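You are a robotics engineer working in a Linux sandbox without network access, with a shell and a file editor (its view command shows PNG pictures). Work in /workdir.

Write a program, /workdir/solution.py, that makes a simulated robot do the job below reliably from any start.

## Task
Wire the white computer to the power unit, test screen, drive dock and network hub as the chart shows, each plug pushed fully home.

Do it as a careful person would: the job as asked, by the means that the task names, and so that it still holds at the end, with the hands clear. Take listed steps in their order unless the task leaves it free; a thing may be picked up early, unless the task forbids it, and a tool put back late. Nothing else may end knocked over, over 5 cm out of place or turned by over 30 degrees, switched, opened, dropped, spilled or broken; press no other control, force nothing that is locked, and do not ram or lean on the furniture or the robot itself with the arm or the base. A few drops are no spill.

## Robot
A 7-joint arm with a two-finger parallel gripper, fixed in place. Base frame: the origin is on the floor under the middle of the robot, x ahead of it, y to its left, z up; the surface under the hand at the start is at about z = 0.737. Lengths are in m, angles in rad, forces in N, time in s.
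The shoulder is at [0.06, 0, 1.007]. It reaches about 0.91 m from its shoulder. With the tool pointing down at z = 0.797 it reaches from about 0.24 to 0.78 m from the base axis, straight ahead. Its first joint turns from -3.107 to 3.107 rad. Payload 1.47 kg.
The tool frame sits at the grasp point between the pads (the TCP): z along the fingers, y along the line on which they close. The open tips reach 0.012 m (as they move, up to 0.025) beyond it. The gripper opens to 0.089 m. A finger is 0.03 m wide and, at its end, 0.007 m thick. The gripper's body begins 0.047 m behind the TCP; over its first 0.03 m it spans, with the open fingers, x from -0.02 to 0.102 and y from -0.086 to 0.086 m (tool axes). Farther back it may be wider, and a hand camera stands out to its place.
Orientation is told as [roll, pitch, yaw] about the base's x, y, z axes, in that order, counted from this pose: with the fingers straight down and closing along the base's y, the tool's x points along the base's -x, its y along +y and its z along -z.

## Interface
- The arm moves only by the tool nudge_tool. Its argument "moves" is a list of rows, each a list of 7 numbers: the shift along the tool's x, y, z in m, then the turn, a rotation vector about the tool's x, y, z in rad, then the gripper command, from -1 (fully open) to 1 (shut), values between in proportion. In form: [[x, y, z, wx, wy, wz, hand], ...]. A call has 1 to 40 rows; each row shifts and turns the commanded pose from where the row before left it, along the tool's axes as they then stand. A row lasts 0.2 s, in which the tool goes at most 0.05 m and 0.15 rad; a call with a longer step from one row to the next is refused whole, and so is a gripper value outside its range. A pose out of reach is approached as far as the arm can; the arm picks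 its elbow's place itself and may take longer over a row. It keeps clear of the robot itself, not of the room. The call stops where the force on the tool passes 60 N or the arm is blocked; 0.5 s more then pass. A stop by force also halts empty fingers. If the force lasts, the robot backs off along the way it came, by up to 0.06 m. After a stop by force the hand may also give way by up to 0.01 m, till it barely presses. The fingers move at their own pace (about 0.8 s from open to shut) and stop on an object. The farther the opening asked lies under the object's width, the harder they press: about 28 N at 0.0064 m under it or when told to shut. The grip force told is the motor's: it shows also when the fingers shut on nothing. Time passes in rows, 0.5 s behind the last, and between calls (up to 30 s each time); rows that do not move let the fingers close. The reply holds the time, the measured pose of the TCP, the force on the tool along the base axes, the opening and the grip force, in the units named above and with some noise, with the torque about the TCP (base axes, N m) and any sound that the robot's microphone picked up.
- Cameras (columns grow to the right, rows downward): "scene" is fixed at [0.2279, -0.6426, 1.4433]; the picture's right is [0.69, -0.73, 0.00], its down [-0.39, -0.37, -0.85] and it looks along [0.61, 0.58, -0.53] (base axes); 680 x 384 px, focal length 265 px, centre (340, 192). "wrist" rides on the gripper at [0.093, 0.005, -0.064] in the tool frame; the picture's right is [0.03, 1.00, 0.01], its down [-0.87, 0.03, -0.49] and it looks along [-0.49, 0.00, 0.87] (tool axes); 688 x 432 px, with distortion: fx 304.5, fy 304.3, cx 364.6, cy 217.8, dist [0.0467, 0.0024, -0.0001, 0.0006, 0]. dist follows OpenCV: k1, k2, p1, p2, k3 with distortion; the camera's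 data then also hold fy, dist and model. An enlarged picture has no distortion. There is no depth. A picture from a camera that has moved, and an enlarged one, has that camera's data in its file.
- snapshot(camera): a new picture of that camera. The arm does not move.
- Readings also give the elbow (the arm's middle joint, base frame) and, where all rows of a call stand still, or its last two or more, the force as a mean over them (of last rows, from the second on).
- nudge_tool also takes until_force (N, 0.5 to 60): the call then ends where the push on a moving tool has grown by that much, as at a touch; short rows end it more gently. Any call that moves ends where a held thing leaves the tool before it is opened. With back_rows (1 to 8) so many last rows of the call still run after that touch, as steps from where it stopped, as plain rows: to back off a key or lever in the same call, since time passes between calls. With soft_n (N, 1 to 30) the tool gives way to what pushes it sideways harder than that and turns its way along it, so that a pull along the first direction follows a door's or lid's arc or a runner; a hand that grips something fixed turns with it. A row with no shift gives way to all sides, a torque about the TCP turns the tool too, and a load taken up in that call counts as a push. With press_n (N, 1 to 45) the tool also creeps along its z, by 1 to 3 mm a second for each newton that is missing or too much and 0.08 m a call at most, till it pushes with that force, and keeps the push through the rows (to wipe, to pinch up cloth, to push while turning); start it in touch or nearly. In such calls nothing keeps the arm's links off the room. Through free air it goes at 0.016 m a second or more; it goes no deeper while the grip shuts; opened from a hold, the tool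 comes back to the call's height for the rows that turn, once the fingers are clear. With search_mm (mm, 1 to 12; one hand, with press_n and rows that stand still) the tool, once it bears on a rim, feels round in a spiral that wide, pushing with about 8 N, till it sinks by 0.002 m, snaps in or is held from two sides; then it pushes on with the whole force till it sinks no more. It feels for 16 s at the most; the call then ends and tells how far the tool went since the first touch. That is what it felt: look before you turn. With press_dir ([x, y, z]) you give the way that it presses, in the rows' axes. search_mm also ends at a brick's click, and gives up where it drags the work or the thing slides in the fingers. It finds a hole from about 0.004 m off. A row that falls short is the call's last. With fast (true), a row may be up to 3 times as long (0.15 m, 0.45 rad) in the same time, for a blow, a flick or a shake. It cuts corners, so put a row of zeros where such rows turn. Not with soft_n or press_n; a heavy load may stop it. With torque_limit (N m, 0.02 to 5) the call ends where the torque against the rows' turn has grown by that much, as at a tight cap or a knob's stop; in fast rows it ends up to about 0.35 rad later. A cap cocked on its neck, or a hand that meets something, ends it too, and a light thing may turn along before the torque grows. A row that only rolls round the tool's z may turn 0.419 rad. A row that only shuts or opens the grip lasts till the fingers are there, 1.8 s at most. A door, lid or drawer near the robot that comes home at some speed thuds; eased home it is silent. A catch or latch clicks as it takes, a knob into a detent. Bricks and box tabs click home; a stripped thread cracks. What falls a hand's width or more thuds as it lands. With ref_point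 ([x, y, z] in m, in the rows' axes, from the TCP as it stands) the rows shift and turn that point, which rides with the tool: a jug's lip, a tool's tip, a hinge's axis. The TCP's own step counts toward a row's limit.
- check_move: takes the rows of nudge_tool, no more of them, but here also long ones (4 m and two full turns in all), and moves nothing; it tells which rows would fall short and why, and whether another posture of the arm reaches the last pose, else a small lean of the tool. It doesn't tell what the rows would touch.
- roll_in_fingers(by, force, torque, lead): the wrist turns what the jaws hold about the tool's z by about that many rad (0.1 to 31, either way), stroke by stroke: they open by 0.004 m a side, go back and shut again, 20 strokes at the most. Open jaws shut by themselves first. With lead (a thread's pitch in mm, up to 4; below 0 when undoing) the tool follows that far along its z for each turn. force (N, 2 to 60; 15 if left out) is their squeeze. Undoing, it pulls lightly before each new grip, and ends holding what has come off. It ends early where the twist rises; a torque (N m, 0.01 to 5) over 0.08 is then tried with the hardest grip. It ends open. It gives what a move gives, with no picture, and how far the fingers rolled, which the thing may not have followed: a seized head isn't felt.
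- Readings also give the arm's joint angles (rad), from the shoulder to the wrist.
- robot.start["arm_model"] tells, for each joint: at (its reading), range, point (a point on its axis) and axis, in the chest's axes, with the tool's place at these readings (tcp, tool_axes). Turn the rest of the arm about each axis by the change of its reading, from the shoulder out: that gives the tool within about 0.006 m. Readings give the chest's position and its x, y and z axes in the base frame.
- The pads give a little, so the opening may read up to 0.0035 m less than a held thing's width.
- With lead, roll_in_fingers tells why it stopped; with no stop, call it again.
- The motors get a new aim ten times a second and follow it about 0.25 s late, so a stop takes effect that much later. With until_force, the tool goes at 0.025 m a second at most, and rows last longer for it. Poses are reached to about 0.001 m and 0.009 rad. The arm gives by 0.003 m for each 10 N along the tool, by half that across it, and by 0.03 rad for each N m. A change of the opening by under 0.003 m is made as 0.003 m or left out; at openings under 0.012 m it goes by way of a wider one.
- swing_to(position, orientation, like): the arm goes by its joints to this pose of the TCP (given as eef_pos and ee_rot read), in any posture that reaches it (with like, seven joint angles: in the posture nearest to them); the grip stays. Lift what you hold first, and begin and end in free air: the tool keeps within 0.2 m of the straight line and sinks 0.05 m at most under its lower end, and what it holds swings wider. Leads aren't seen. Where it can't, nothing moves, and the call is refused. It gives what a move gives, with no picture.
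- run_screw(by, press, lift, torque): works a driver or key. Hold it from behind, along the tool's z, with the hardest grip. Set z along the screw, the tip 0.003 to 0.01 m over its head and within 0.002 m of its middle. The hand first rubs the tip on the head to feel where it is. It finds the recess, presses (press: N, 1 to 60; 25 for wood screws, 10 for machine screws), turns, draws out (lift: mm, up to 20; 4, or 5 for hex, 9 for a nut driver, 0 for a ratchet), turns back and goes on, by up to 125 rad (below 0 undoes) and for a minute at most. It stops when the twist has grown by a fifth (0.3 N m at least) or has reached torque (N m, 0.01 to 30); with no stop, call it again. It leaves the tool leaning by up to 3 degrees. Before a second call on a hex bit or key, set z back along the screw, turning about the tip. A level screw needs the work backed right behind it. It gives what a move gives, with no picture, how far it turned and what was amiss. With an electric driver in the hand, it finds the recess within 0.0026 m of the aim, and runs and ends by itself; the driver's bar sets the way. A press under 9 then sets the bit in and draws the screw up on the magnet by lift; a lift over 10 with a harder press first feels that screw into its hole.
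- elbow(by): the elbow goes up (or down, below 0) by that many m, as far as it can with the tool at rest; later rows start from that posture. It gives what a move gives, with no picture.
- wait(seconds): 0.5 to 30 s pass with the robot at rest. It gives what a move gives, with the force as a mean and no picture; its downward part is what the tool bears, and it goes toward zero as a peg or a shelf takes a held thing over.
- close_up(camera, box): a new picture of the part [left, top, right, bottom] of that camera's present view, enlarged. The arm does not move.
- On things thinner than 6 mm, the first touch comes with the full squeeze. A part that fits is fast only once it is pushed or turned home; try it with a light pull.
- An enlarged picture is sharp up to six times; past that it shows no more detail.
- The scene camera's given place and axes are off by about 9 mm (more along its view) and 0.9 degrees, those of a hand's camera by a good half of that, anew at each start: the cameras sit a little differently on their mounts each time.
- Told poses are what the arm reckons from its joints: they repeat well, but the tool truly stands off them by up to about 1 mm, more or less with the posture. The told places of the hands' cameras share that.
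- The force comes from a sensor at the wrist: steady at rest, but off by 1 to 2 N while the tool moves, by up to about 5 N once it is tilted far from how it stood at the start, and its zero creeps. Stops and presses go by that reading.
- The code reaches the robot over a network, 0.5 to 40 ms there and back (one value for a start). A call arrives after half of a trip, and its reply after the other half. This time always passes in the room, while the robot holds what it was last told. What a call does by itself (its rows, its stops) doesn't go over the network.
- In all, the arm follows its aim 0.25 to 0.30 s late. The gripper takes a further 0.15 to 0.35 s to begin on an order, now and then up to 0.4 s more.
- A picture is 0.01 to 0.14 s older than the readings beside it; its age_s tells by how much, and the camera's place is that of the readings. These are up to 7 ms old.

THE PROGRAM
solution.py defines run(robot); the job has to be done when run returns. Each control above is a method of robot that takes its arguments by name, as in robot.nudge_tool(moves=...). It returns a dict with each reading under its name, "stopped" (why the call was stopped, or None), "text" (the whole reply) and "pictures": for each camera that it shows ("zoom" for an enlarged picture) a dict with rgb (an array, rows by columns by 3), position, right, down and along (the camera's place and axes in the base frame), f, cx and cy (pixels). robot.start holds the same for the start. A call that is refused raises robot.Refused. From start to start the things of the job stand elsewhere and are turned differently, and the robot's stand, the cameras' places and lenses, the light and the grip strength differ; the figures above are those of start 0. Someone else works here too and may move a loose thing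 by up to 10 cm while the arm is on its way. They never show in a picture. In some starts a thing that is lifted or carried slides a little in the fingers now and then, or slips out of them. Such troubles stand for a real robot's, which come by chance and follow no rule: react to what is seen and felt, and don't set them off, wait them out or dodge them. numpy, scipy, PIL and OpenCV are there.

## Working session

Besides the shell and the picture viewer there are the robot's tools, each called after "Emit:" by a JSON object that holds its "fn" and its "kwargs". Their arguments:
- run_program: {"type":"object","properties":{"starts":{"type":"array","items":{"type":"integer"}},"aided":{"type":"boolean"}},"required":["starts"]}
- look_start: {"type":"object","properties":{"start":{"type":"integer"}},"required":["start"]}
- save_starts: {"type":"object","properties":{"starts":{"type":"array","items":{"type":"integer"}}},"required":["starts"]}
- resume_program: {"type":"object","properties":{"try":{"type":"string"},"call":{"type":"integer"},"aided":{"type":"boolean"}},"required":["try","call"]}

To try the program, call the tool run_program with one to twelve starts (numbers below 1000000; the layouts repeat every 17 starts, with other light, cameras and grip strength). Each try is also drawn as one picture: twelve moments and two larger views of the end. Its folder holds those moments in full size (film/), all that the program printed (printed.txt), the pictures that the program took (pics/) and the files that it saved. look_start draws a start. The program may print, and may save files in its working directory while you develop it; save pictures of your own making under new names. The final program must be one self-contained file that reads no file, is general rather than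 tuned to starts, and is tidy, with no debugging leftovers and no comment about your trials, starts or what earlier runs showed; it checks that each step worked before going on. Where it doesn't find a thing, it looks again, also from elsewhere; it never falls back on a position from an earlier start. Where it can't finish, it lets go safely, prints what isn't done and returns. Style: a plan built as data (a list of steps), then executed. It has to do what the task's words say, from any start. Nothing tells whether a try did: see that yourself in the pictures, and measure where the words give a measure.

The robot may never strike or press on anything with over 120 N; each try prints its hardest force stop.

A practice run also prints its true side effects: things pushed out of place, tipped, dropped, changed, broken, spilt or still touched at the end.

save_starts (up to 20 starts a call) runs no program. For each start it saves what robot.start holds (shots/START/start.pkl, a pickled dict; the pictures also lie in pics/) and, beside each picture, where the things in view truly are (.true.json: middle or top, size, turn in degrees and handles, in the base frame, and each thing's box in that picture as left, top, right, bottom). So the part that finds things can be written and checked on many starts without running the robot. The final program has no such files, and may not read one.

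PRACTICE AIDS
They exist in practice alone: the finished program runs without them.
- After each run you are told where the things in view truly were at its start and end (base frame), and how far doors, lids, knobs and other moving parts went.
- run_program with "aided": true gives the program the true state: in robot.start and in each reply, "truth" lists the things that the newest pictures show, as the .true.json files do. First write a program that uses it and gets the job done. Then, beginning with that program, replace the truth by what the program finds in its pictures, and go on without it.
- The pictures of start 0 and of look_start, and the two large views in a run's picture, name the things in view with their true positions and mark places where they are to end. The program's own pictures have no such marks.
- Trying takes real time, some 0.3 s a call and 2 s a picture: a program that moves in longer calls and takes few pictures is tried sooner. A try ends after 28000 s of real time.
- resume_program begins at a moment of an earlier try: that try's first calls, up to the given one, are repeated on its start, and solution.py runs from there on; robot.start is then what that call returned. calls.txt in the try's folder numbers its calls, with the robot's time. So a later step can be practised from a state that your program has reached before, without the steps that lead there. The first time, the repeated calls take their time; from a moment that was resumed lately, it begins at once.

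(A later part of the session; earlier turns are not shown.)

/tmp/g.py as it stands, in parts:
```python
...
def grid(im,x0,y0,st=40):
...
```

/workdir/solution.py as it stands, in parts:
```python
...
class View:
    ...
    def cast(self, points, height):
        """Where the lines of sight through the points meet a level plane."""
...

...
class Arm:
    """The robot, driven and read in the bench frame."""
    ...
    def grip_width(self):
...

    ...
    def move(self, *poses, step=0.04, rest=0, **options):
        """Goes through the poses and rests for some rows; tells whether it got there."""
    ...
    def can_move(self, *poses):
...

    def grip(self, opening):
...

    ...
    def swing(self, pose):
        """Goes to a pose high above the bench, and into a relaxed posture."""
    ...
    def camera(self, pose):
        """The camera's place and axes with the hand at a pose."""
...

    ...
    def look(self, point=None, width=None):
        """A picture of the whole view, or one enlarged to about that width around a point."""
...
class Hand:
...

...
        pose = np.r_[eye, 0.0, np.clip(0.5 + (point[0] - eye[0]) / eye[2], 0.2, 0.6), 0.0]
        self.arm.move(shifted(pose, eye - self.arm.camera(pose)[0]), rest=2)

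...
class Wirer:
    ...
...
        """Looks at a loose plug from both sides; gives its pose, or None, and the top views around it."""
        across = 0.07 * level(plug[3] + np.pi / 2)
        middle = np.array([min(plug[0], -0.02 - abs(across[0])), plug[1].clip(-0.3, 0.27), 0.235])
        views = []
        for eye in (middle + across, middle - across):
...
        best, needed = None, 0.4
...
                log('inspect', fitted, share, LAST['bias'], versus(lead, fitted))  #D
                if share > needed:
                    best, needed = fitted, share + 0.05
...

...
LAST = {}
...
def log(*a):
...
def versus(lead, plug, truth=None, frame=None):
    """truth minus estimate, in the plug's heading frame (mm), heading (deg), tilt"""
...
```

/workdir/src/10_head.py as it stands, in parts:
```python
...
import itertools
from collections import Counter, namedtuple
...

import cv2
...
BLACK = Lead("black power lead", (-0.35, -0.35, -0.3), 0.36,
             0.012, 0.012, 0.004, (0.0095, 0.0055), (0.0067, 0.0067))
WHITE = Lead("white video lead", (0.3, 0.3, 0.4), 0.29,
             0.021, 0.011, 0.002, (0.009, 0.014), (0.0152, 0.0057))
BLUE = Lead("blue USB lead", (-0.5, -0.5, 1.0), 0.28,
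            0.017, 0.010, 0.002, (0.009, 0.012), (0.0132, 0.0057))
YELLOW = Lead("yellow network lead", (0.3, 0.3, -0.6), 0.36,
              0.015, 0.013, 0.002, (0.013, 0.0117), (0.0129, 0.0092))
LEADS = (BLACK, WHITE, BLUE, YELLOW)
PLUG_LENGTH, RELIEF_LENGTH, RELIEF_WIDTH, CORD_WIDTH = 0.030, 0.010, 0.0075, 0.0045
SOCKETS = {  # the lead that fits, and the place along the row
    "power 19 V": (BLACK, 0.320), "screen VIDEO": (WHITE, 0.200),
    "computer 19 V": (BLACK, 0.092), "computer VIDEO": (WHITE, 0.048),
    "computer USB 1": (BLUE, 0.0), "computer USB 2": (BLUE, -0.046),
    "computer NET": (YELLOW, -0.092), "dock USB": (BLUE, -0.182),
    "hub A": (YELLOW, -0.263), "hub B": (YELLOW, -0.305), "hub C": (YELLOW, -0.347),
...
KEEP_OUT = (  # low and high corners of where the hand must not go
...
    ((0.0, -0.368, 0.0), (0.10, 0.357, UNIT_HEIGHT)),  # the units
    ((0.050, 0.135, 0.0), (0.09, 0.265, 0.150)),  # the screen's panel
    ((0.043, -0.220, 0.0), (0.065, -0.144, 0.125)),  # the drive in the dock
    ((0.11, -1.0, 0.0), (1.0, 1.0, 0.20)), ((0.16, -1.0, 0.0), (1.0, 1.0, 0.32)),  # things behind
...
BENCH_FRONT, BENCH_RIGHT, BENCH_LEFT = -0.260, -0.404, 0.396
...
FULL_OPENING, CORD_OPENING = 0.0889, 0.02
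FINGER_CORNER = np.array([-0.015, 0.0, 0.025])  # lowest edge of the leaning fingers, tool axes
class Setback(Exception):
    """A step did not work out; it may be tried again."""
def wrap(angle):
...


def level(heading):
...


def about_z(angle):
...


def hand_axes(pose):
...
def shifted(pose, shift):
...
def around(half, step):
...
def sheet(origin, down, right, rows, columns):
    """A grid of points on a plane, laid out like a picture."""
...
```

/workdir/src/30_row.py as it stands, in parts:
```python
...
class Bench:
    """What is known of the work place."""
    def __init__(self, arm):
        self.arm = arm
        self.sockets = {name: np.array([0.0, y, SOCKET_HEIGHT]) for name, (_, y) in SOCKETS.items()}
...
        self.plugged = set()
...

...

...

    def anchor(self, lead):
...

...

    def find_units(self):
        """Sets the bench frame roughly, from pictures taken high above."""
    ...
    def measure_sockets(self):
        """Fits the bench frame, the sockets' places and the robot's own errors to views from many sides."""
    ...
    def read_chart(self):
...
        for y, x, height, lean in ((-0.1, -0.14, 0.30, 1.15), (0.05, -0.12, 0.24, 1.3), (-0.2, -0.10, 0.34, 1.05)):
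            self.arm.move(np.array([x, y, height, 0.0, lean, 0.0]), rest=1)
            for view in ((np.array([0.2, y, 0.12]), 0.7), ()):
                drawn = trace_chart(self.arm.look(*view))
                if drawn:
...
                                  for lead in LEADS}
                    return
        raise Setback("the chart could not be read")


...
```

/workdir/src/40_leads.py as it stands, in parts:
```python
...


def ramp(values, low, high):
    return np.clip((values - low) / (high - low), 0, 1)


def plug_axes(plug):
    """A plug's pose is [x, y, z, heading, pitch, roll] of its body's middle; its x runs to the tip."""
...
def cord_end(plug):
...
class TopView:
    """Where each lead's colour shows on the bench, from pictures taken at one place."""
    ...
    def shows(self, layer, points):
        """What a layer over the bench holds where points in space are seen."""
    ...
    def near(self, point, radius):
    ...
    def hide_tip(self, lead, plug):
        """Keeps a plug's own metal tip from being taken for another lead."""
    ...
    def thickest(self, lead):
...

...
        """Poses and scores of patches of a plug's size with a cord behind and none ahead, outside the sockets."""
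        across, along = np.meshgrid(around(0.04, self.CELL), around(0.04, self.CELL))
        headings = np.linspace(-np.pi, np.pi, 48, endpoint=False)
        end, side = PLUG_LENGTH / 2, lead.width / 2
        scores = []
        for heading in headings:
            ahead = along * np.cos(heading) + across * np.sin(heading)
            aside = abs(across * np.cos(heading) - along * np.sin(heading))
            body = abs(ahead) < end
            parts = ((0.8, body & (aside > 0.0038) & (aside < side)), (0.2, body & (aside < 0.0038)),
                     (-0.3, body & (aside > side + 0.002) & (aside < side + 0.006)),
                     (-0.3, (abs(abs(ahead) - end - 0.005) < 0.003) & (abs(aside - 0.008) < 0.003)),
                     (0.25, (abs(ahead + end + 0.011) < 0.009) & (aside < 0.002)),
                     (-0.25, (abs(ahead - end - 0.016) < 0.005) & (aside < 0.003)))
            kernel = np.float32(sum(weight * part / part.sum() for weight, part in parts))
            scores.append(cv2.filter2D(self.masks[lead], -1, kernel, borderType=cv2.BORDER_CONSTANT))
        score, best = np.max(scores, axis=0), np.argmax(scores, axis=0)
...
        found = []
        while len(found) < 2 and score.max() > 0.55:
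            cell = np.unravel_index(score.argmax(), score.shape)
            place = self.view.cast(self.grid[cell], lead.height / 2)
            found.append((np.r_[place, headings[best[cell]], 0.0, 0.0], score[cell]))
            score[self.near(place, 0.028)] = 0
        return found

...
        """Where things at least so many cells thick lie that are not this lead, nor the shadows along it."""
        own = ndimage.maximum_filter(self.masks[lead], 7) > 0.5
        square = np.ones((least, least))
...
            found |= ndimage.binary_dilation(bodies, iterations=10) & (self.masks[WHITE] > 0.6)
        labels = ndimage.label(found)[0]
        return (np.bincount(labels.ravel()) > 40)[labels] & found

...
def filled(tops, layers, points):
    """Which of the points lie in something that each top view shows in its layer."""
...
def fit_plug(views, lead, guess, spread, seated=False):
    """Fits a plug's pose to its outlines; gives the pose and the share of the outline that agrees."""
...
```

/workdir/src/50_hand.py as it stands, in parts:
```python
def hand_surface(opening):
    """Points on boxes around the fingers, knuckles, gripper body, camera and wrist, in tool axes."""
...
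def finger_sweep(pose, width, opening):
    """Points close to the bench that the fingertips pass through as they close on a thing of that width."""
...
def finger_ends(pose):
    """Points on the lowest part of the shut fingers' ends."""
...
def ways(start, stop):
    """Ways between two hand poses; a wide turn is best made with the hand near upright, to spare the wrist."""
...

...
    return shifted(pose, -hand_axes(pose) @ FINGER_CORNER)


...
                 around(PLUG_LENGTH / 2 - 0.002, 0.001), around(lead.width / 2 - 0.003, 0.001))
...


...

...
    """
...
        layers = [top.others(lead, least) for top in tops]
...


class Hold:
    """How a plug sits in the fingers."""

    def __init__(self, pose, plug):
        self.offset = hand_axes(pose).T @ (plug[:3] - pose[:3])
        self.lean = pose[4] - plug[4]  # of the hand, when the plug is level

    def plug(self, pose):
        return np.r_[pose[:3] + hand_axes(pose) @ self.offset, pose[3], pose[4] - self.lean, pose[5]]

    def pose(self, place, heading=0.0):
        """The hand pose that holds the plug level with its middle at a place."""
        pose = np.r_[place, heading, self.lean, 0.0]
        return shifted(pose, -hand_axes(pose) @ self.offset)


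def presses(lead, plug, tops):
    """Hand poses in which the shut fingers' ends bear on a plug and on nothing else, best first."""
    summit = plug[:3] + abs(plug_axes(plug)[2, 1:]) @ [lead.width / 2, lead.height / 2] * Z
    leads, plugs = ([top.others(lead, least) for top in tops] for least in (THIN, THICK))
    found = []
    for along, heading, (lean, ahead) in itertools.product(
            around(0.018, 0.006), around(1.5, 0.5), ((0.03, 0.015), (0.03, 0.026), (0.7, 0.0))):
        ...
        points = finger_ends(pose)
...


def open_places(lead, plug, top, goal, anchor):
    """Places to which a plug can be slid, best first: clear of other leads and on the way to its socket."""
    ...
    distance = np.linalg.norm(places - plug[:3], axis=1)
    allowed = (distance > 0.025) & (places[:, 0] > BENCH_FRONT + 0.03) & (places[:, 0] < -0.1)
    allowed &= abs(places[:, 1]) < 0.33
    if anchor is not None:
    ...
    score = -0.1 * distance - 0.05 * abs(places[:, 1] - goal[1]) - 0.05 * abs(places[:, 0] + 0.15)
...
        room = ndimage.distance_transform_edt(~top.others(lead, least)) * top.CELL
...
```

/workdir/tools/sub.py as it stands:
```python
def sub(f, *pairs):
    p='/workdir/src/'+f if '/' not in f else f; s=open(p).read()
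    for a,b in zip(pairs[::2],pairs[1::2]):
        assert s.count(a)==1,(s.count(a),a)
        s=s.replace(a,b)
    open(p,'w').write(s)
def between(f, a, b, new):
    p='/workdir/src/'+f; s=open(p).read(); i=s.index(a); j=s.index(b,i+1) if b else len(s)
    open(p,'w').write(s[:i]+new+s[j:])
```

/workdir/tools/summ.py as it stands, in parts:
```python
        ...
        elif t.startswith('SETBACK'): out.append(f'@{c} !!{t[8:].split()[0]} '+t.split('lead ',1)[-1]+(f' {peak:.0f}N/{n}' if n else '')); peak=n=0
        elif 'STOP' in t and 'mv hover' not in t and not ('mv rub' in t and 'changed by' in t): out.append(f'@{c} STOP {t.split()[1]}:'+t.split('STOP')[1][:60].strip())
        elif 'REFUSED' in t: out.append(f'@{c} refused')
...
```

View /workdir/view/m.png

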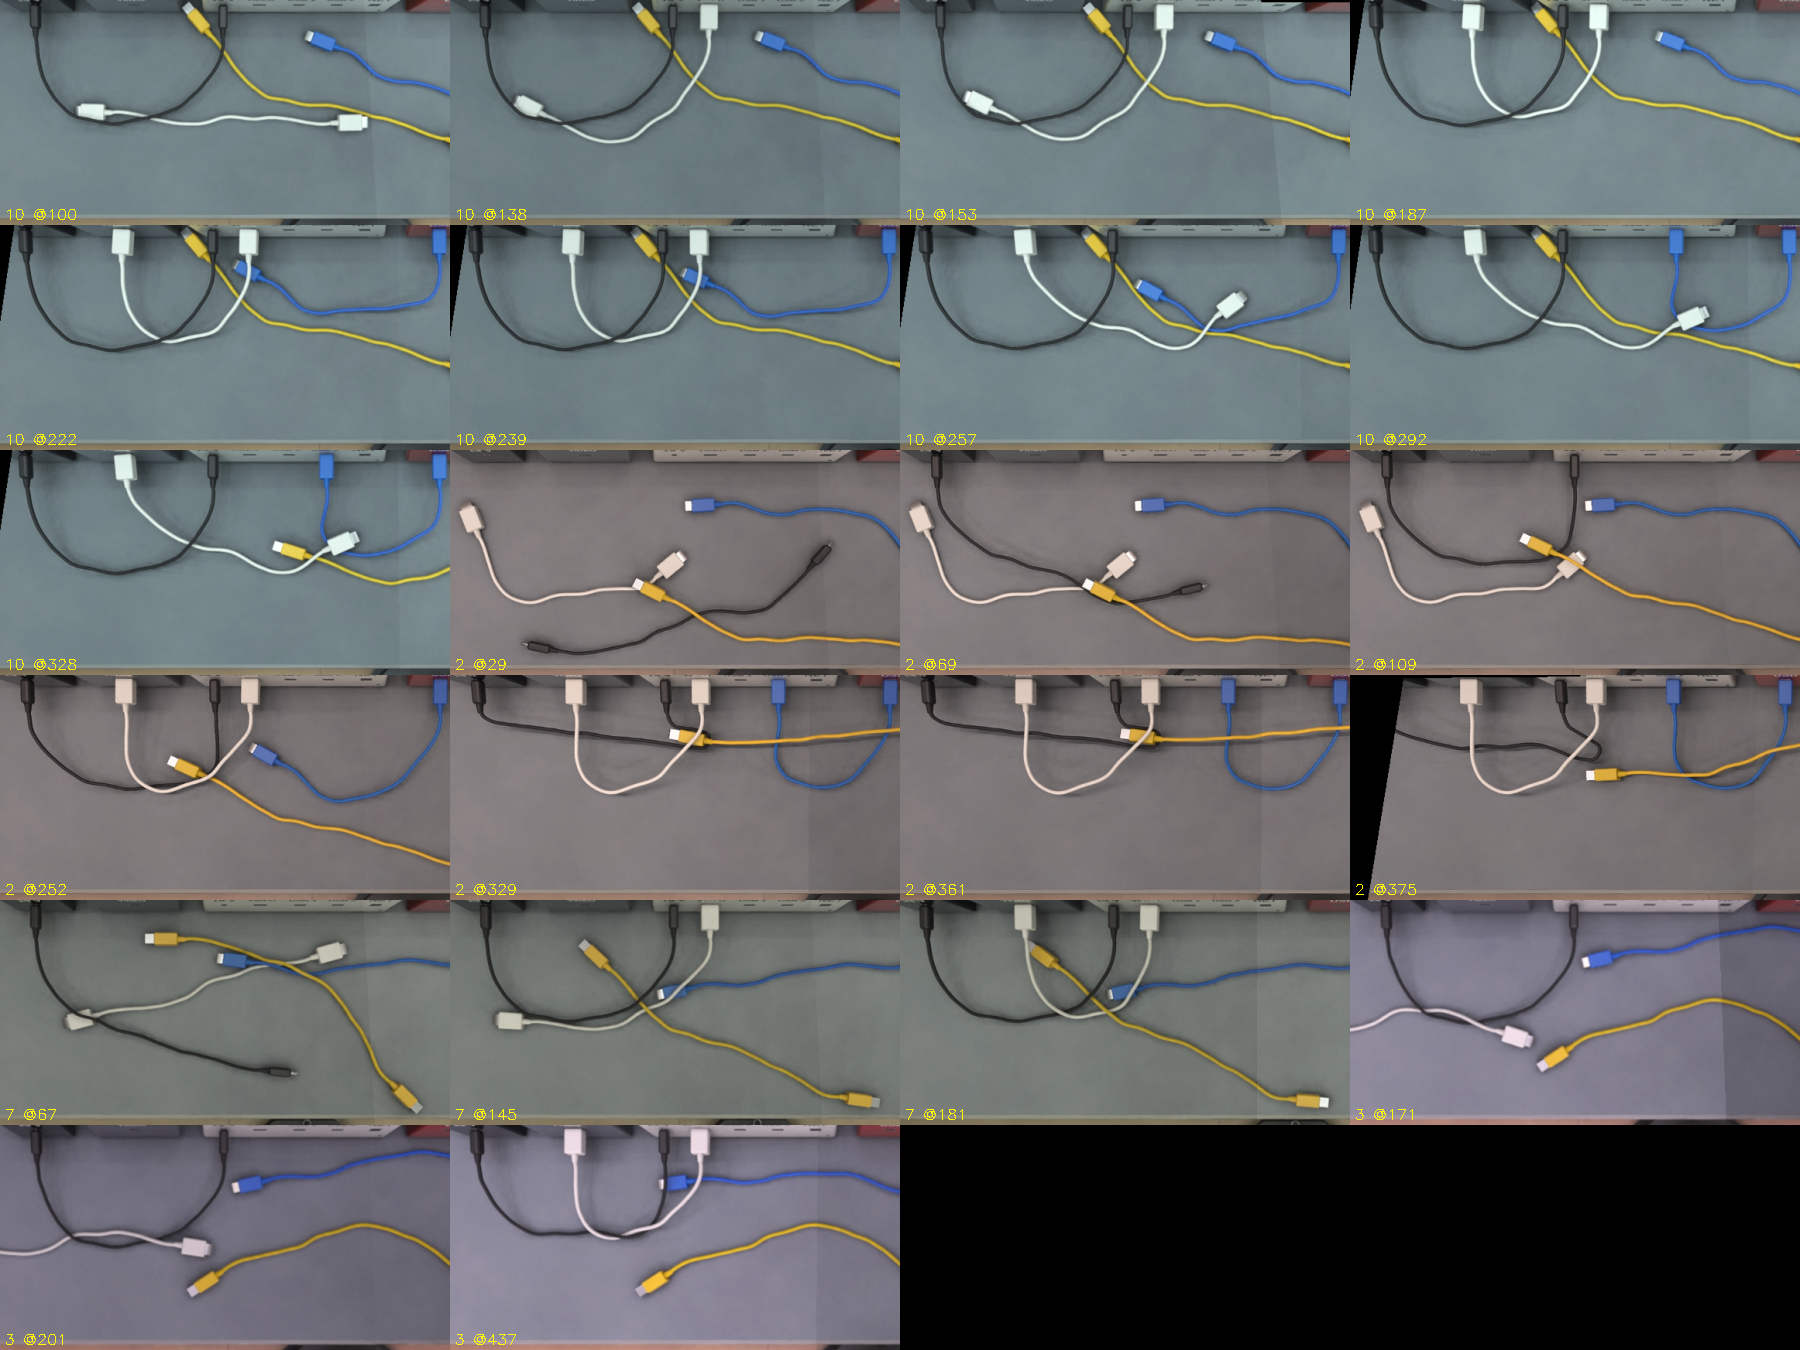

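```bash
cd /workdir && grep -h "^\[\(352\|385\) .*close_on" runs/018_start8/log.txt | cut -c1-140;  grep -h "^\[336 .*close_on" runs/018_start2/log.txt | cut -c1-140; grep -h "no plug" -B3 runs/018_start2/log.txt | grep inspect | head -2 | sed 's/  */ /g'
cat > src/55_motion.py <<'E'
SEAT = -PLUG_LENGTH / 2 * X  # a plug's middle from its socket, when it is home
CARRY_HEIGHT = 0.056
SEATING_PUSH, HARDEST_PUSH = 14.0, 48.0


class Hand:
    """The guarded motions that the work is made of."""

    def __init__(self, bench):
        self.bench = bench
        self.arm = bench.arm
        self.way_back = []  # poses that lead to where the held thing was taken up

    def has_room(self, poses, opening):
        """Whether the hand keeps clear of the bench, the units and the plugs in them at these poses."""
        boxes = list(KEEP_OUT)
        for name in self.bench.plugged:
            lead, socket = SOCKETS[name][0], self.bench.sockets[name]
            half = np.array([0.0, lead.width, lead.height]) / 2
            boxes.append((socket - half - (PLUG_LENGTH + RELIEF_LENGTH) * X, socket + half))
        low, high = np.moveaxis(boxes, 1, 0)
        surface = hand_surface(opening)
        points = np.concatenate([pose[:3] + surface @ hand_axes(pose).T for pose in poses])[:, None]
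        return np.maximum(low - points, points - high).max(-1).min() > 0.0025

    def rise(self, y=0.0):
        """Takes the empty hand up to where it sees the whole bench."""
        arm = self.arm
        if arm.aim[2] < 0.12:
            arm.move(np.r_[arm.aim[:2], 0.12, arm.aim[3:]], step=0.03, until_force=10)
        if arm.aim[2] < 0.2:
            arm.move(np.r_[-0.17, arm.aim[1].clip(-0.25, 0.15), 0.26, arm.aim[3], 0.3, 0.0])
        pose = np.array([-0.2, y, 0.45, 0.0, 0.38, 0.0])
        right = arm.camera(pose)[1][:, 0]
        pose[3] = -np.arctan2(right[0], -right[1])
        arm.move(pose)
        arm.swing(pose)

    def look_down(self, eye, point, width):
        pose = np.r_[eye, 0.0, np.clip(0.5 + (point[0] - eye[0]) / eye[2], 0.2, 0.6), 0.0]
        self.arm.move(shifted(pose, eye - self.arm.camera(pose)[0]), rest=2)
        return self.arm.look(point, width)

    def route(self, grasp, opening, goal):
        """Ways to a grasp and on from it to a goal that the arm can follow, or None."""
        above = np.r_[grasp[:2], 0.11, grasp[3:]]
        lifted = shifted(grasp, CARRY_HEIGHT * Z)
        over = np.r_[min(goal[0], -0.075), goal[1], lifted[2], goal[3:]]
        if not self.has_room([above, grasp, lifted, goal], opening):
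            return None
        for approach, carry in itertools.product(ways(self.arm.aim, above), ways(lifted, over)):
            if (self.has_room(carry, opening)
                    and self.arm.can_move(*approach, grasp, lifted, *carry, shifted(goal, 0.023 * X))):
                return approach, [lifted, *carry]
        return None

    def reach(self, approach, opening):
        self.arm.opening = opening
        if not self.arm.move(*approach, rest=2):
            raise Setback("the arm did not get to the lead")

    def close_on(self, grasp, width):
        """Lowers the open fingers to a pose and grips a thing of that width."""
        arm = self.arm
        arm.aim = arm.pose()
        if not arm.move(grasp, step=0.005, until_force=6, rest=1) and arm.aim[2] > grasp[2] + 0.002:
            raise Setback("the fingers met something on their way down")
        self.way_back = [grasp]
        arm.grip(0.0)
        if not -0.002 < arm.grip_width() - width < 0.001:
            raise Setback("the fingers did not close on the right thing")

    def carry(self, poses):
        for pose in poses:
            if not self.arm.move(pose, step=0.02, until_force=12, rest=2 * (pose is poses[-1])):
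                raise Setback("the lead was caught or lost on the way")
            self.way_back.insert(0, pose)

    def let_go(self):
        arm = self.arm
        self.way_back = []
        start = arm.aim
        for opening in (max(arm.grip_width() + 0.01, 0.026), 0.045):
            arm.grip(opening)
            if arm.move(shifted(start, 0.025 * (Z - hand_axes(start)[:, 2])), step=0.01, until_force=6, rest=1):
                return

    def set_down(self):
        """Lays what the hand holds back where it was taken up."""
        arm = self.arm
        if self.way_back:
            if arm.grip_width() > 0.002:
                arm.move(*self.way_back[:-1], shifted(self.way_back[-1], 0.002 * Z), step=0.02, until_force=15)
            self.let_go()

    def push(self, home, travel, rim=np.inf):
        """Pushes from some way short of a hand pose up to it, giving way sideways.

        Tells how it ended: with a snap, on the rim (met at that distance from the pose), or stuck.
        """
        arm = self.arm
        arm.aim = arm.pose()
        arm.move(shifted(home, -travel * X), step=0.004, rest=2)
        idle, start = arm.force(), arm.pose()
        change, drift, outcome = np.r_[0.004 * X, 0, 0, 0], np.zeros(3), "stuck"
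        for _ in range(40):
            moved = arm.move(arm.aim + change, step=0.0025, rest=2)
            pose, force = arm.pose(), arm.force() - idle
            log('push', ((pose - home)[:3] * 1000).round(1), force.round(1), (pose - home)[3:].round(3), arm.reading.get("heard"))  #D
            short = home[0] - pose[0]
            enough = SEATING_PUSH if outcome == "snap" or short < 0 else HARDEST_PUSH
            if "snap" in arm.reading["text"]:
                outcome = "snap"
            elif -force[0] > 11 and short > rim - 0.001:
                outcome = "rim"
            if outcome == "rim" or not moved or -force[0] > enough or short < -0.0025:
                break
            give = 0.0003 * force * (Y + Z)
            drift += 0.3 * give
            change = np.r_[0.002 * X + give + drift, 0.5 * (start - pose)[3:]]
        arm.move(np.r_[pose[:3] + 0.001 * X, home[3:]], step=0.005, rest=2)
        return outcome

    def press_home(self, socket, gap):
        """Pushes a plug that is partly in by its shoulders, with a finger on either side of the cord."""
        arm = self.arm
        home = pinch_pose(socket + 2 * SEAT, 0.0, 0.8)
        home = shifted(home, 2 * FINGER_CORNER[0] * hand_axes(home)[:, 0])
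        behind = shifted(home, -(gap + 0.003) * X)
        self.reach([shifted(behind, 0.05 * Z)], 0.025)
        if not arm.move(behind, step=0.005, until_force=6):
            raise Setback("the fingers met something behind the plug")
        arm.grip(RELIEF_WIDTH + 0.0005)
        self.push(home, gap + 0.003)
        arm.move(behind, step=0.005)
        self.let_go()
        log('*pressed', gap)  #D

    def rub(self, start, stop, stride):
        """Sets the shut fingers' ends on something and moves them along, pressing lightly, if the arm can."""
        arm = self.arm
        approach = [np.r_[min(start[0], -0.1), start[1], 0.15, start[3:]], shifted(start, 0.06 * Z)]
        if not (self.has_room([*approach, *np.linspace(start, stop, 8)], 0.0)
                and arm.can_move(*approach, shifted(start, -0.005 * Z), stop)):
            return False
        self.reach(approach, 0.0)
        idle = arm.force()
        lowest = shifted(start, (0.001 - finger_ends(start)[:, 2].min()) * Z)
        if arm.move(shifted(start, 0.004 * Z), step=0.01, until_force=4):
            arm.move(lowest, step=0.0015, until_force=3)
        if not lowest[2] + 0.004 < arm.aim[2] < start[2] + 0.007:
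            raise Setback("the fingers did not come down on the plug")
        touch, sink = arm.aim, 0.001
        for share in np.linspace(0, 1, int(np.linalg.norm((stop - start)[:3]) / stride) + 2):
            arm.move(shifted(touch + share * (stop - start), -sink * Z), step=0.005, rest=2)
            force = arm.force() - idle
            log('rub', force.round(1), sink)  #D
            if np.hypot(*force[:2]) > 2.5 + force[2] / 2:
                log('*rub caught')  #D
                break
            sink += 0.0004 * (4 - force[2])
        arm.move(shifted(arm.aim, 0.05 * Z), step=0.01)
        return True
E
cat > src/60_wire.py <<'E'
Loose = namedtuple("Loose", "pose socket tops")  # a plug on the bench, where it goes, and the views around it


class Wirer:
    """Takes up the leads and plugs them in."""

    def __init__(self, bench, hand):
        self.bench, self.hand, self.arm = bench, hand, bench.arm
        self.chance = np.random.default_rng(0)
        self.failures = Counter()  # for each lead, since the last thing that went well

    def survey(self, y):
        self.hand.rise(y)
        return TopView(*[self.arm.look(np.array([-0.13, side, 0.0]), 0.62) for side in (-0.2, 0.2)])

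    def pair_up(self, lead, top):
        """The lead's loose plugs, each with the socket on its own side, in the order in which to take them."""
        bench = self.bench
        free = bench.waiting(lead)
        found = top.plugs(lead, [bench.sockets[name] for name in bench.chart[lead] if name not in free])[:len(free)]
        log('loose', [(round(float(s), 2), p[[0, 1, 3]].round(3)) for p, s in found])  #D
        overhang = len(found) == 2 and (
            top.cord(lead, *[cord_end(plug) for plug, _ in found])[:, 0].min() < BENCH_FRONT + 0.005)
        pairs = []
        for (plug, _), (other, score) in zip(found, found[::-1]):
            leftward = plug[1] - other[1] if other is not plug and score > 0.8 else np.sin(plug[3])
            name = free[0] if leftward > 0 else free[-1]
            side = 0.8 if name == bench.chart[lead][0] else -0.8
            # The outer socket comes first, unless the other plug might then be dragged over the bench's edge.
            rank = np.linalg.norm(other[:3] - bench.sockets[name]) if overhang else -abs(SOCKETS[name][1])
            pairs.append((rank, np.r_[plug[:3], wrap(plug[3] - side) + side, plug[4:]], name))
        return [pair[1:] for pair in sorted(pairs, key=lambda pair: pair[0])]

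    def inspect(self, lead, plug, top):
        """Looks at a loose plug from both sides; gives its pose, or None, and the top views around it."""
        across = 0.07 * level(plug[3] + np.pi / 2)
        middle = np.array([min(plug[0], -0.02 - abs(across[0])), plug[1].clip(-0.3, 0.27), 0.235])
        views = [self.hand.look_down(eye, plug[:3], 0.15) for eye in (middle + across, middle - across)]
        best, needed = None, 0.4
        for rise, roll in ((0.0, 0.0), (0.003, np.pi / 2), (0.009, 0.0), (0.018, 0.0), (0.027, 0.0)):
            if needed < 0.95 and not (roll and lead.width == lead.height):
                guess = np.r_[top.view.cast(plug[:3], plug[2] + rise), plug[3], 0.0, roll]
                rough, _ = fit_plug(views, lead, guess, [0.004, 0.003, 0.004, 0.15, 0.02, 0.02])
                fitted, share = fit_plug(views, lead, rough, [0.001, 0.001, 0.002, 0.05, 0.15, 0.15])
                log('inspect', fitted, share, LAST['bias'], versus(lead, fitted))  #D
                if share > needed:
                    best, needed = fitted, share + 0.05
        tops = [TopView(view) for view in views]
        for each in (top, *tops) if best is not None else ():
            each.hide_tip(lead, best)
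        return best, tops

    def threaded(self, lead, plug, top):
        """Whether the cord runs under a lead that is wired further along and would be looped round it."""
        line = top.cord(lead, cord_end(plug.pose), self.bench.anchor(lead))
        cord = np.linspace(line[:-1], line[1:], 8)
        way = np.linspace(plug.pose[:3], self.bench.sockets[plug.socket] * Y - 0.06 * X, 200)
        return any(all((top.shows(top.masks[other], points) > 0.8).sum() > 1 for points in (cord, way))
                   for other in LEADS[:2] if lead in LEADS[2:] and not self.bench.waiting(other))

    def wired_cords(self, lead, top):
        """Where the cords of the other leads hang from their sockets."""
        wired = [other for other in LEADS if self.bench.anchor(other) is not None]
        return ndimage.binary_dilation(top.others(lead, among=wired) & (top.grid[..., 0] > -0.11), iterations=2)

    def regard(self, lead, hold):
        """Looks how the plug sits in the fingers."""
        arm = self.arm
        if arm.grip_width() < lead.width - 0.002:
            raise Setback("the plug slipped out of the fingers")
        plug = hold.plug(arm.pose())
        seen, share = fit_plug([arm.look(plug[:3], 0.1)], lead, plug, [0.004, 0.0005, 1e-4, 0.005, 0.005, 0.005])
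        log('regard', (about_z(-plug[3]) @ (seen - plug)[:3] * 1000).round(1), (seen - plug)[3:], share, versus(lead, seen))  #D
        if share < 0.3:
            raise Setback("the plug sits askew in the fingers")
        return Hold(arm.pose(), seen)

    def gap(self, name):
        """Looks how far the plug stands out of a socket; infinite if no plug is seen in it."""
        plug = np.r_[self.bench.sockets[name] + SEAT, 0, 0, 0]
        seen, share = fit_plug([self.arm.look(plug[:3], 0.1)], SOCKETS[name][0], plug,
                               [0.005, 0.001, 1e-4, 0.05, 0.005, 0.005], seated=True)
        log('gap', name, ((seen - plug)[:3] * 1000).round(1), seen[3], share, versus(SOCKETS[name][0], plug))  #D
        return plug[0] - seen[0] if share > 0.5 else np.inf

    def insert(self, lead, hold, carry, name):
        """Carries the held plug to its socket and pushes it in; on the rim, it tries higher and lower."""
        seat = self.bench.sockets[name] + SEAT
        ready = hold.pose(seat - (lead.tip[0] + 0.012) * X)
        self.hand.carry([*carry, np.r_[ready[:2], carry[-1][2] - 0.015, ready[3:]], ready])
        for offset in (0.0, 0.0015, -0.0015, 0.003, -0.003):
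            hold = self.regard(lead, hold)
            outcome = self.hand.push(hold.pose(seat + offset * Z), lead.tip[0] + 0.002, rim=lead.tip[0])
            if outcome != "snap": log('*' + outcome)  #D
            if outcome == "snap" or (outcome == "stuck" and self.gap(name) < lead.tip[0] - 0.003):
                self.hand.let_go()
                return
            self.arm.move(ready, step=0.005, rest=2)
            if outcome == "stuck":
                break
        raise Setback("the plug did not go in")

    def confirm(self, name):
        """Notes whether a socket has its plug fully home, pressing on it if it stands out."""
        gap = self.gap(name)
        if 0.0011 < gap < 0.012:
            self.hand.press_home(self.bench.sockets[name], gap)
            gap = self.gap(name)
        if gap < 0.0016:
            if name not in self.bench.plugged: log('SEATED', name, '[', round(gap * 1000, 1))  #D
            self.bench.plugged.add(name)
        else:
            log('*LOST', name, gap)  #D
            self.bench.plugged.discard(name)

    def plug_in(self, lead, plug):
        """Takes a plug and plugs it in, if the hand can get at it."""
        hand, arm = self.hand, self.arm
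        seat = self.bench.sockets[plug.socket] + SEAT
        for grasp, opening in grasps(lead, plug.pose, plug.tops):
            route = hand.route(grasp, opening, Hold(grasp, plug.pose).pose(seat))
            if route:
                break
        else:
            log('*no grasp')  #D
            return False
        if opening < lead.width + 0.0055 or grasp[5]: log('*high', round(grasp[5], 2) or '')  #D
        approach, carry = route
        hand.reach([*approach, shifted(grasp, 0.04 * Z)], opening)
        seen, share = fit_plug([arm.look(plug.pose[:3], 0.1)], lead, plug.pose,
                               [0.003, 0.002, 1e-4, 0.05, 0.005, 0.005])
        log('hover', (seen - plug.pose).round(4), share)  #D
        if share < 0.35 or np.linalg.norm((seen - plug.pose)[:3]) > 0.003:
            raise Setback("the plug is no longer where it was")
        hand.close_on(grasp + (seen - plug.pose) * [1, 1, 0, 1, 0, 0], lead.width)
        self.insert(lead, self.regard(lead, Hold(arm.pose(), seen)), carry, plug.socket)
        self.confirm(plug.socket)
        if plug.socket not in self.bench.plugged:
            raise Setback("the plug is not home")
        return True

    def slide(self, lead, plug, top):
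        """Slides a plug into the open and turns it towards the units, if the hand can get at it."""
        places = open_places(lead, plug.pose, top, self.bench.sockets[plug.socket], self.bench.anchor(lead))
        turn = plug.pose[3].clip(-1.3, 1.3) - plug.pose[3]
        wired = self.wired_cords(lead, top)
        for start in presses(lead, plug.pose, plug.tops)[:40]:
            for place in places[::3]:
                stop = np.r_[place + about_z(turn) @ (start - plug.pose)[:3], start[3] + turn, start[4:]]
                if not top.shows(wired, np.linspace(finger_ends(start), finger_ends(stop), 9)[2:]).any():
                    if self.hand.rub(start, stop, 0.012):
                        log('*slide', lead.name[:3], plug.pose[[0, 1, 3]].round(2), (place - plug.pose[:3])[:2].round(2), start[3:5])  #D
                        return True
                    break
        return False

    def turn_over(self, lead, plug):
        """Draws a plug that stands on its side over by its top edge, under the slope of the shut fingers' ends."""
        heading = wrap(2 * plug.pose[3] + np.pi) / 2
        for way in self.chance.permutation([-1, 1]):
            edge = plug.pose[:3] + (lead.width * Z + way * lead.height * level(heading)) / 2 - 0.001 * Z
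            start = np.r_[edge, heading, -0.45 * way, 0.0]
            start = shifted(start, -hand_axes(start) @ (FINGER_CORNER * Z + way * 0.005 * X))
            if self.hand.rub(start, shifted(start, way * 0.02 * level(heading)), 0.002):
                log('*turned over', way)  #D
                return True
        return False

    def draw_out(self, lead, plugs, top):
        """Pulls a lead along by its cord, away from the first of the plugs, or from one that is out of sight."""
        hand, anchor = self.hand, self.bench.anchor(lead)
        ends = [cord_end(plug.pose) for plug in plugs] + ([] if anchor is None else [anchor])
        line = top.cord(lead, *ends[:2]) if plugs else top.cord(lead, ends[0] if ends else top.thickest(lead))[::-1]
        others, wired = top.others(lead), self.wired_cords(lead, top)
        for index, lean in itertools.product(range(self.chance.integers(2, 5), len(line) - 2), (0.7, 0.3)):
            heading = np.arctan2(*(line[index + 1] - line[index - 1])[1::-1])
            pinch = pinch_pose(np.r_[line[index, :2], 0.0008], wrap(2 * heading) / 2, lean)
            shift = (line[index] + 0.07 * level(heading)).clip([-0.2, -0.3, 0], [-0.1, 0.3, 1]) - line[index]
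            approach = [np.r_[min(pinch[0], -0.1), pinch[1], 0.14, pinch[3:]], shifted(pinch, 0.05 * Z)]
            drag = [shifted(pinch, 0.015 * Z), shifted(pinch, shift + 0.015 * Z), shifted(pinch, shift + 0.003 * Z)]
            sweep = finger_sweep(pinch, 0.0, CORD_OPENING)
            if (top.shows(top.masks[lead], line[index - 1:index + 2]).mean() > 0.5
                    and not top.shows(others, sweep).any()
                    and not top.shows(wired, np.linspace(sweep, sweep + shift, 9)).any()
                    and hand.has_room([*approach, pinch, *np.linspace(*drag[:2], 8)], CORD_OPENING + 0.006)
                    and self.arm.can_move(*approach, pinch, *drag)):
                log('*drag', lead.name[:3], index, line[index, :2].round(3), shift[:2].round(2))  #D
                hand.reach(approach, CORD_OPENING)
                hand.close_on(pinch, CORD_WIDTH)
                self.arm.move(*drag, step=0.02, until_force=6)
                hand.let_go()
                return True
        return False

    def advance(self, lead, failures):
        """Plugs in one end of a lead, or moves the lead so that this can be done; failures vary the way."""
        side = np.sign(sum(SOCKETS[name][1] for name in self.bench.chart[lead]))
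        top = self.survey(side * (0.1, 0.2, -0.05)[failures % 3])
        awkward, buried = [], []
        for guess, name in self.pair_up(lead, top):
            pose, tops = self.inspect(lead, guess, top)
            if pose is None:
                log('*no plug')  #D
                continue
            plug = Loose(pose, name, tops)
            if covered(lead, pose, tops) or self.threaded(lead, plug, top):
                log('*covered' if covered(lead, pose, tops) else '*threaded')  #D
                buried.append(plug)
            elif failures % 3 < 2 and abs(pose[5]) < 0.5 and self.plug_in(lead, plug):
                return True
            else:
                if abs(pose[5]) > 0.5: log('*roll', pose[5])  #D
                awkward.append(plug)
        return (any(self.turn_over(lead, plug) for plug in awkward if abs(plug.pose[5]) > 1.0)
                or any(self.slide(lead, plug, top) for plug in awkward + buried * (failures % 2))
                or self.draw_out(lead, buried + awkward, top)
                or any(self.slide(lead, plug, top) for plug in buried))

    def work_on(self, lead):
        self.bench.checked = False
        self.failures[lead] += 1
        if not self.advance(lead, self.failures[lead] - 1):
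            raise Setback("the lead cannot be got at")
        self.failures[lead] = 0

    def check_plugs(self):
        """Looks at every plug from above, since later work may have tugged at it."""
        self.hand.rise()
        for name in [name for name in SOCKETS if name in self.bench.plugged]:
            seat = self.bench.sockets[name] + SEAT
            self.hand.hover(np.array([-0.03, seat[1], 0.18]), seat)
            self.confirm(name)
        self.bench.checked = True
E
cat > src/70_plan.py <<'E'
Step = namedtuple("Step", "title action done tries vital")


def make_plan(bench, hand):
    wirer = Wirer(bench, hand)
    preparation = [
        Step("locate the sockets", bench.locate, lambda: bench.located, 3, True),
        Step("read the chart", bench.read_chart, lambda: bench.chart, 2, True),
    ]
    wiring = [Step(f"plug in the {lead.name}", partial(wirer.work_on, lead), partial(bench.is_wired, lead), 10, False)
              for lead in LEADS]
    check = [Step("check that every plug is home", wirer.check_plugs, lambda: bench.checked, 2, False)]
    return preparation + 3 * (wiring + check)  # the later rounds only make up for what is missing


def execute(step, hand):
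    """Works at a step until it is seen to be done or its tries are used up."""
    for _ in range(step.tries):
        if step.done():
            break
        try:
            step.action()
        except (Setback, hand.arm.robot.Refused) as setback:
            log('SETBACK', step.title[12:], setback); hand.set_down(); continue  #D
            print(f"{step.title}: {setback}")
            hand.set_down()
    return step.done()


def run(robot):
    bench = Bench(Arm(robot))
    hand = Hand(bench)
    plan = make_plan(bench, hand)
    for step in plan:
        if not execute(step, hand) and step.vital:
            break
    if bench.located:
        hand.rise()
        Wirer(bench, hand).survey(0.0)  #D
    missing = dict.fromkeys(step.title for step in plan if not step.done())
    print("Not done: " + "; ".join(missing) if missing else "All eight plugs are home.")
E
cat > /tmp/e.py <<'E'
from sub import *
sub('55_motion.py','''    def look_down(self, eye, point, width):
''','''    def hover(self, eye, point):
        """Brings the camera to a place above the bench, facing a point."""
''','''        return self.arm.look(point, width)
''','')
sub('60_wire.py','''        views = [self.hand.look_down(eye, plug[:3], 0.15) for eye in (middle + across, middle - across)]
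''','''        views = []
        for eye in (middle + across, middle - across):
            self.hand.hover(eye, plug[:3])
            views.append(self.arm.look(plug[:3], 0.15))
''')
sub('10_head.py','from collections import Counter, namedtuple\n','from collections import Counter, namedtuple\nfrom functools import partial\n',
'''    ((0.0, -0.368, 0.0)''','''    ((-1.0, -1.0, -1.0), (1.0, 1.0, -0.003)),  # the bench
    ((0.0, -0.368, 0.0)''')
sub('30_row.py','''        self.plugged = set()
''','''        self.chart = {}  # the left and the right socket of each lead
        self.plugged = set()
        self.located = self.checked = False

    def waiting(self, lead):
        return [name for name in self.chart[lead] if name not in self.plugged]

    def is_wired(self, lead):
        return lead in self.chart and not self.waiting(lead)

    def anchor(self, lead):
        """Where the cord leaves a plugged end of the lead; None if both ends are loose."""
        return next((self.sockets[name] - (PLUG_LENGTH + RELIEF_LENGTH) * X
                     for name in self.chart[lead] if name in self.plugged), None)

    def locate(self):
        self.find_units()
        self.measure_sockets()
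        self.located = True
''','''"""Gives the two sockets that the chart joins with each lead."""''','''"""Notes the two sockets that the chart joins with each lead."""''',
'''                    return {lead: drawn.get(lead) or [name for name in SOCKETS if SOCKETS[name][0] == lead]
                            for lead in LEADS}
''','''                    self.chart = {lead: drawn.get(lead) or [name for name in SOCKETS if SOCKETS[name][0] == lead]
                                  for lead in LEADS}
                    return
''')
between('50_hand.py','def pinch_pose(','class Hold:','''def pinch_pose(corner, heading, lean, roll=0.0):
    """The hand pose that puts the middle of the fingers' lowest edge at a place."""
    pose = np.r_[corner, heading, lean, roll]
    return shifted(pose, -hand_axes(pose) @ FINGER_CORNER)


def covered(lead, plug, tops):
    """Whether another lead is seen across a plug's top."""
    along, across, up = plug_axes(plug).T
    face = sheet(plug[:3] + lead.height / 2 * up, along, across,
                 around(PLUG_LENGTH / 2 - 0.002, 0.001), around(lead.width / 2 - 0.003, 0.001))
    return abs(plug[5]) < 1.0 and any((top.shows(top.masks[other], face) > 0.5).sum() > 12
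                                      for top in tops for other in LEADS if other != lead)


def grasps(lead, plug, tops):
    """The hand poses and openings that take a plug by its sides, short of its front, best first.

    The fingers reach down to the bench where it is bare, and otherwise stay above the cords on it.
    """
    along, _, up = plug_axes(plug).T
    roll = plug[5] if abs(plug[5]) > 0.1 else 0.0
    for least, floor, spares in ((THIN, 0.001, (0.012, 0.006)), (THICK, CORD_WIDTH + 0.0005, (0.005,))):
        layers = [top.others(lead, least) for top in tops]
        for lean, spare in itertools.product((0.8, 0.95, 0.65, 1.05, 0.45, 0.25), spares[bool(roll):] or spares):
            opening = lead.width + spare
            middle = plug[:3] + along * min(PLUG_LENGTH / 2 - 0.0035 - 0.03 * np.cos(lean - plug[4]), -0.002)
            lowest = max(floor, 0.001 + abs(roll) * (opening / 2 + 0.007))
            pose = pinch_pose(middle - up * min(lead.height / 2 - 0.001, middle[2] - lowest), plug[3], lean, roll)
            if not filled(tops, layers, finger_sweep(pose, lead.width, opening)).any():
                yield pose, opening


''')
sub('50_hand.py','for top in tops] for least in (2, 8))','for top in tops] for least in (THIN, THICK))','    for least in (2, 8):','    for least in (THIN, THICK):',
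'(places[:, 0] < -0.08)','(places[:, 0] < -0.1)')
sub('40_leads.py','def others(self, lead, least=2):','def others(self, lead, least=THIN, among=LEADS):',
'''        found = np.any([ndimage.binary_opening((self.masks[other] > 0.6) & ~(own & (other == BLACK)), square)
                        for other in LEADS if other != lead], axis=0)
        if lead == WHITE:  # the other plugs' shiny tips look white too
            bodies = ndimage.binary_opening(self.masks[YELLOW] + self.masks[BLUE] > 0.6, np.ones((8, 8)))
''','''        found = np.zeros_like(own)
        for other in set(among) - {lead}:
            found |= ndimage.binary_opening((self.masks[other] > 0.6) & ~(own & (other == BLACK)), square)
        if lead == WHITE and YELLOW in among:  # the other plugs' shiny tips look white too
            bodies = ndimage.binary_opening(self.masks[YELLOW] + self.masks[BLUE] > 0.6, np.ones((THICK, THICK)))
''','def ramp(values','THIN, THICK = 2, 8  # cells of a top view that a cord fills at least, and that only a plug fills\n\n\ndef ramp(values',
'''        for place in taken:
            score[self.near(place, 0.015)] = 0
''','''        for socket, out in itertools.product(sockets, (0.0, 0.015)):
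            score[self.near(socket - out * X, 0.02)] = 0
''','def plugs(self, lead, taken):','def plugs(self, lead, sockets):','but for those taken.','outside the sockets.')
sub('/workdir/tools/summ.py',"'look_down' not in t","'mv hover' not in t")
E
tools/py /tmp/e.py; python3 tools/build.py dev; python3 -m pyflakes solution.py 2>&1 | head
```

```text
[352 482.2]    mv close_on [-0.2274 -0.3096  0.0334 -0.0054  0.6958  0.0031] err [0.8 0.1 4. ] F [-0.2 -1.2  3.5] w 0.02 q [ 0.9 -0.8 -1.7  
[385 530.8]    mv close_on [-0.2397 -0.3067  0.0305 -0.0817  0.6997 -0.0068] err [-1.   0.5  1.1] F [ 0.3 -1.   1.7] w 0.02 q [ 0.9 -0.8 -1.
[336 475.0]    mv close_on [-0.0718  0.0257  0.0425  1.4847  0.7075 -0.002 ] err [ 0.1  0.5 13.1] F [-0.9  0.2  3.2] w 0.0201 q [-0.6  0.9  
[333 468.2] inspect [-0.06 0.0669 0.0114 1.3763 0.1063 0.1592] 0.3418 0.0005 TRUE[-8.5 8.1 18.9] -1 97
[333 468.2] inspect [-0.0607 0.0671 0.013 1.375 0.1036 1.8334] 0.3438 0.0006 TRUE[-8.6 7.3 17.3] -1 97
1338 lines
python3.13: No module named pyflakes
```

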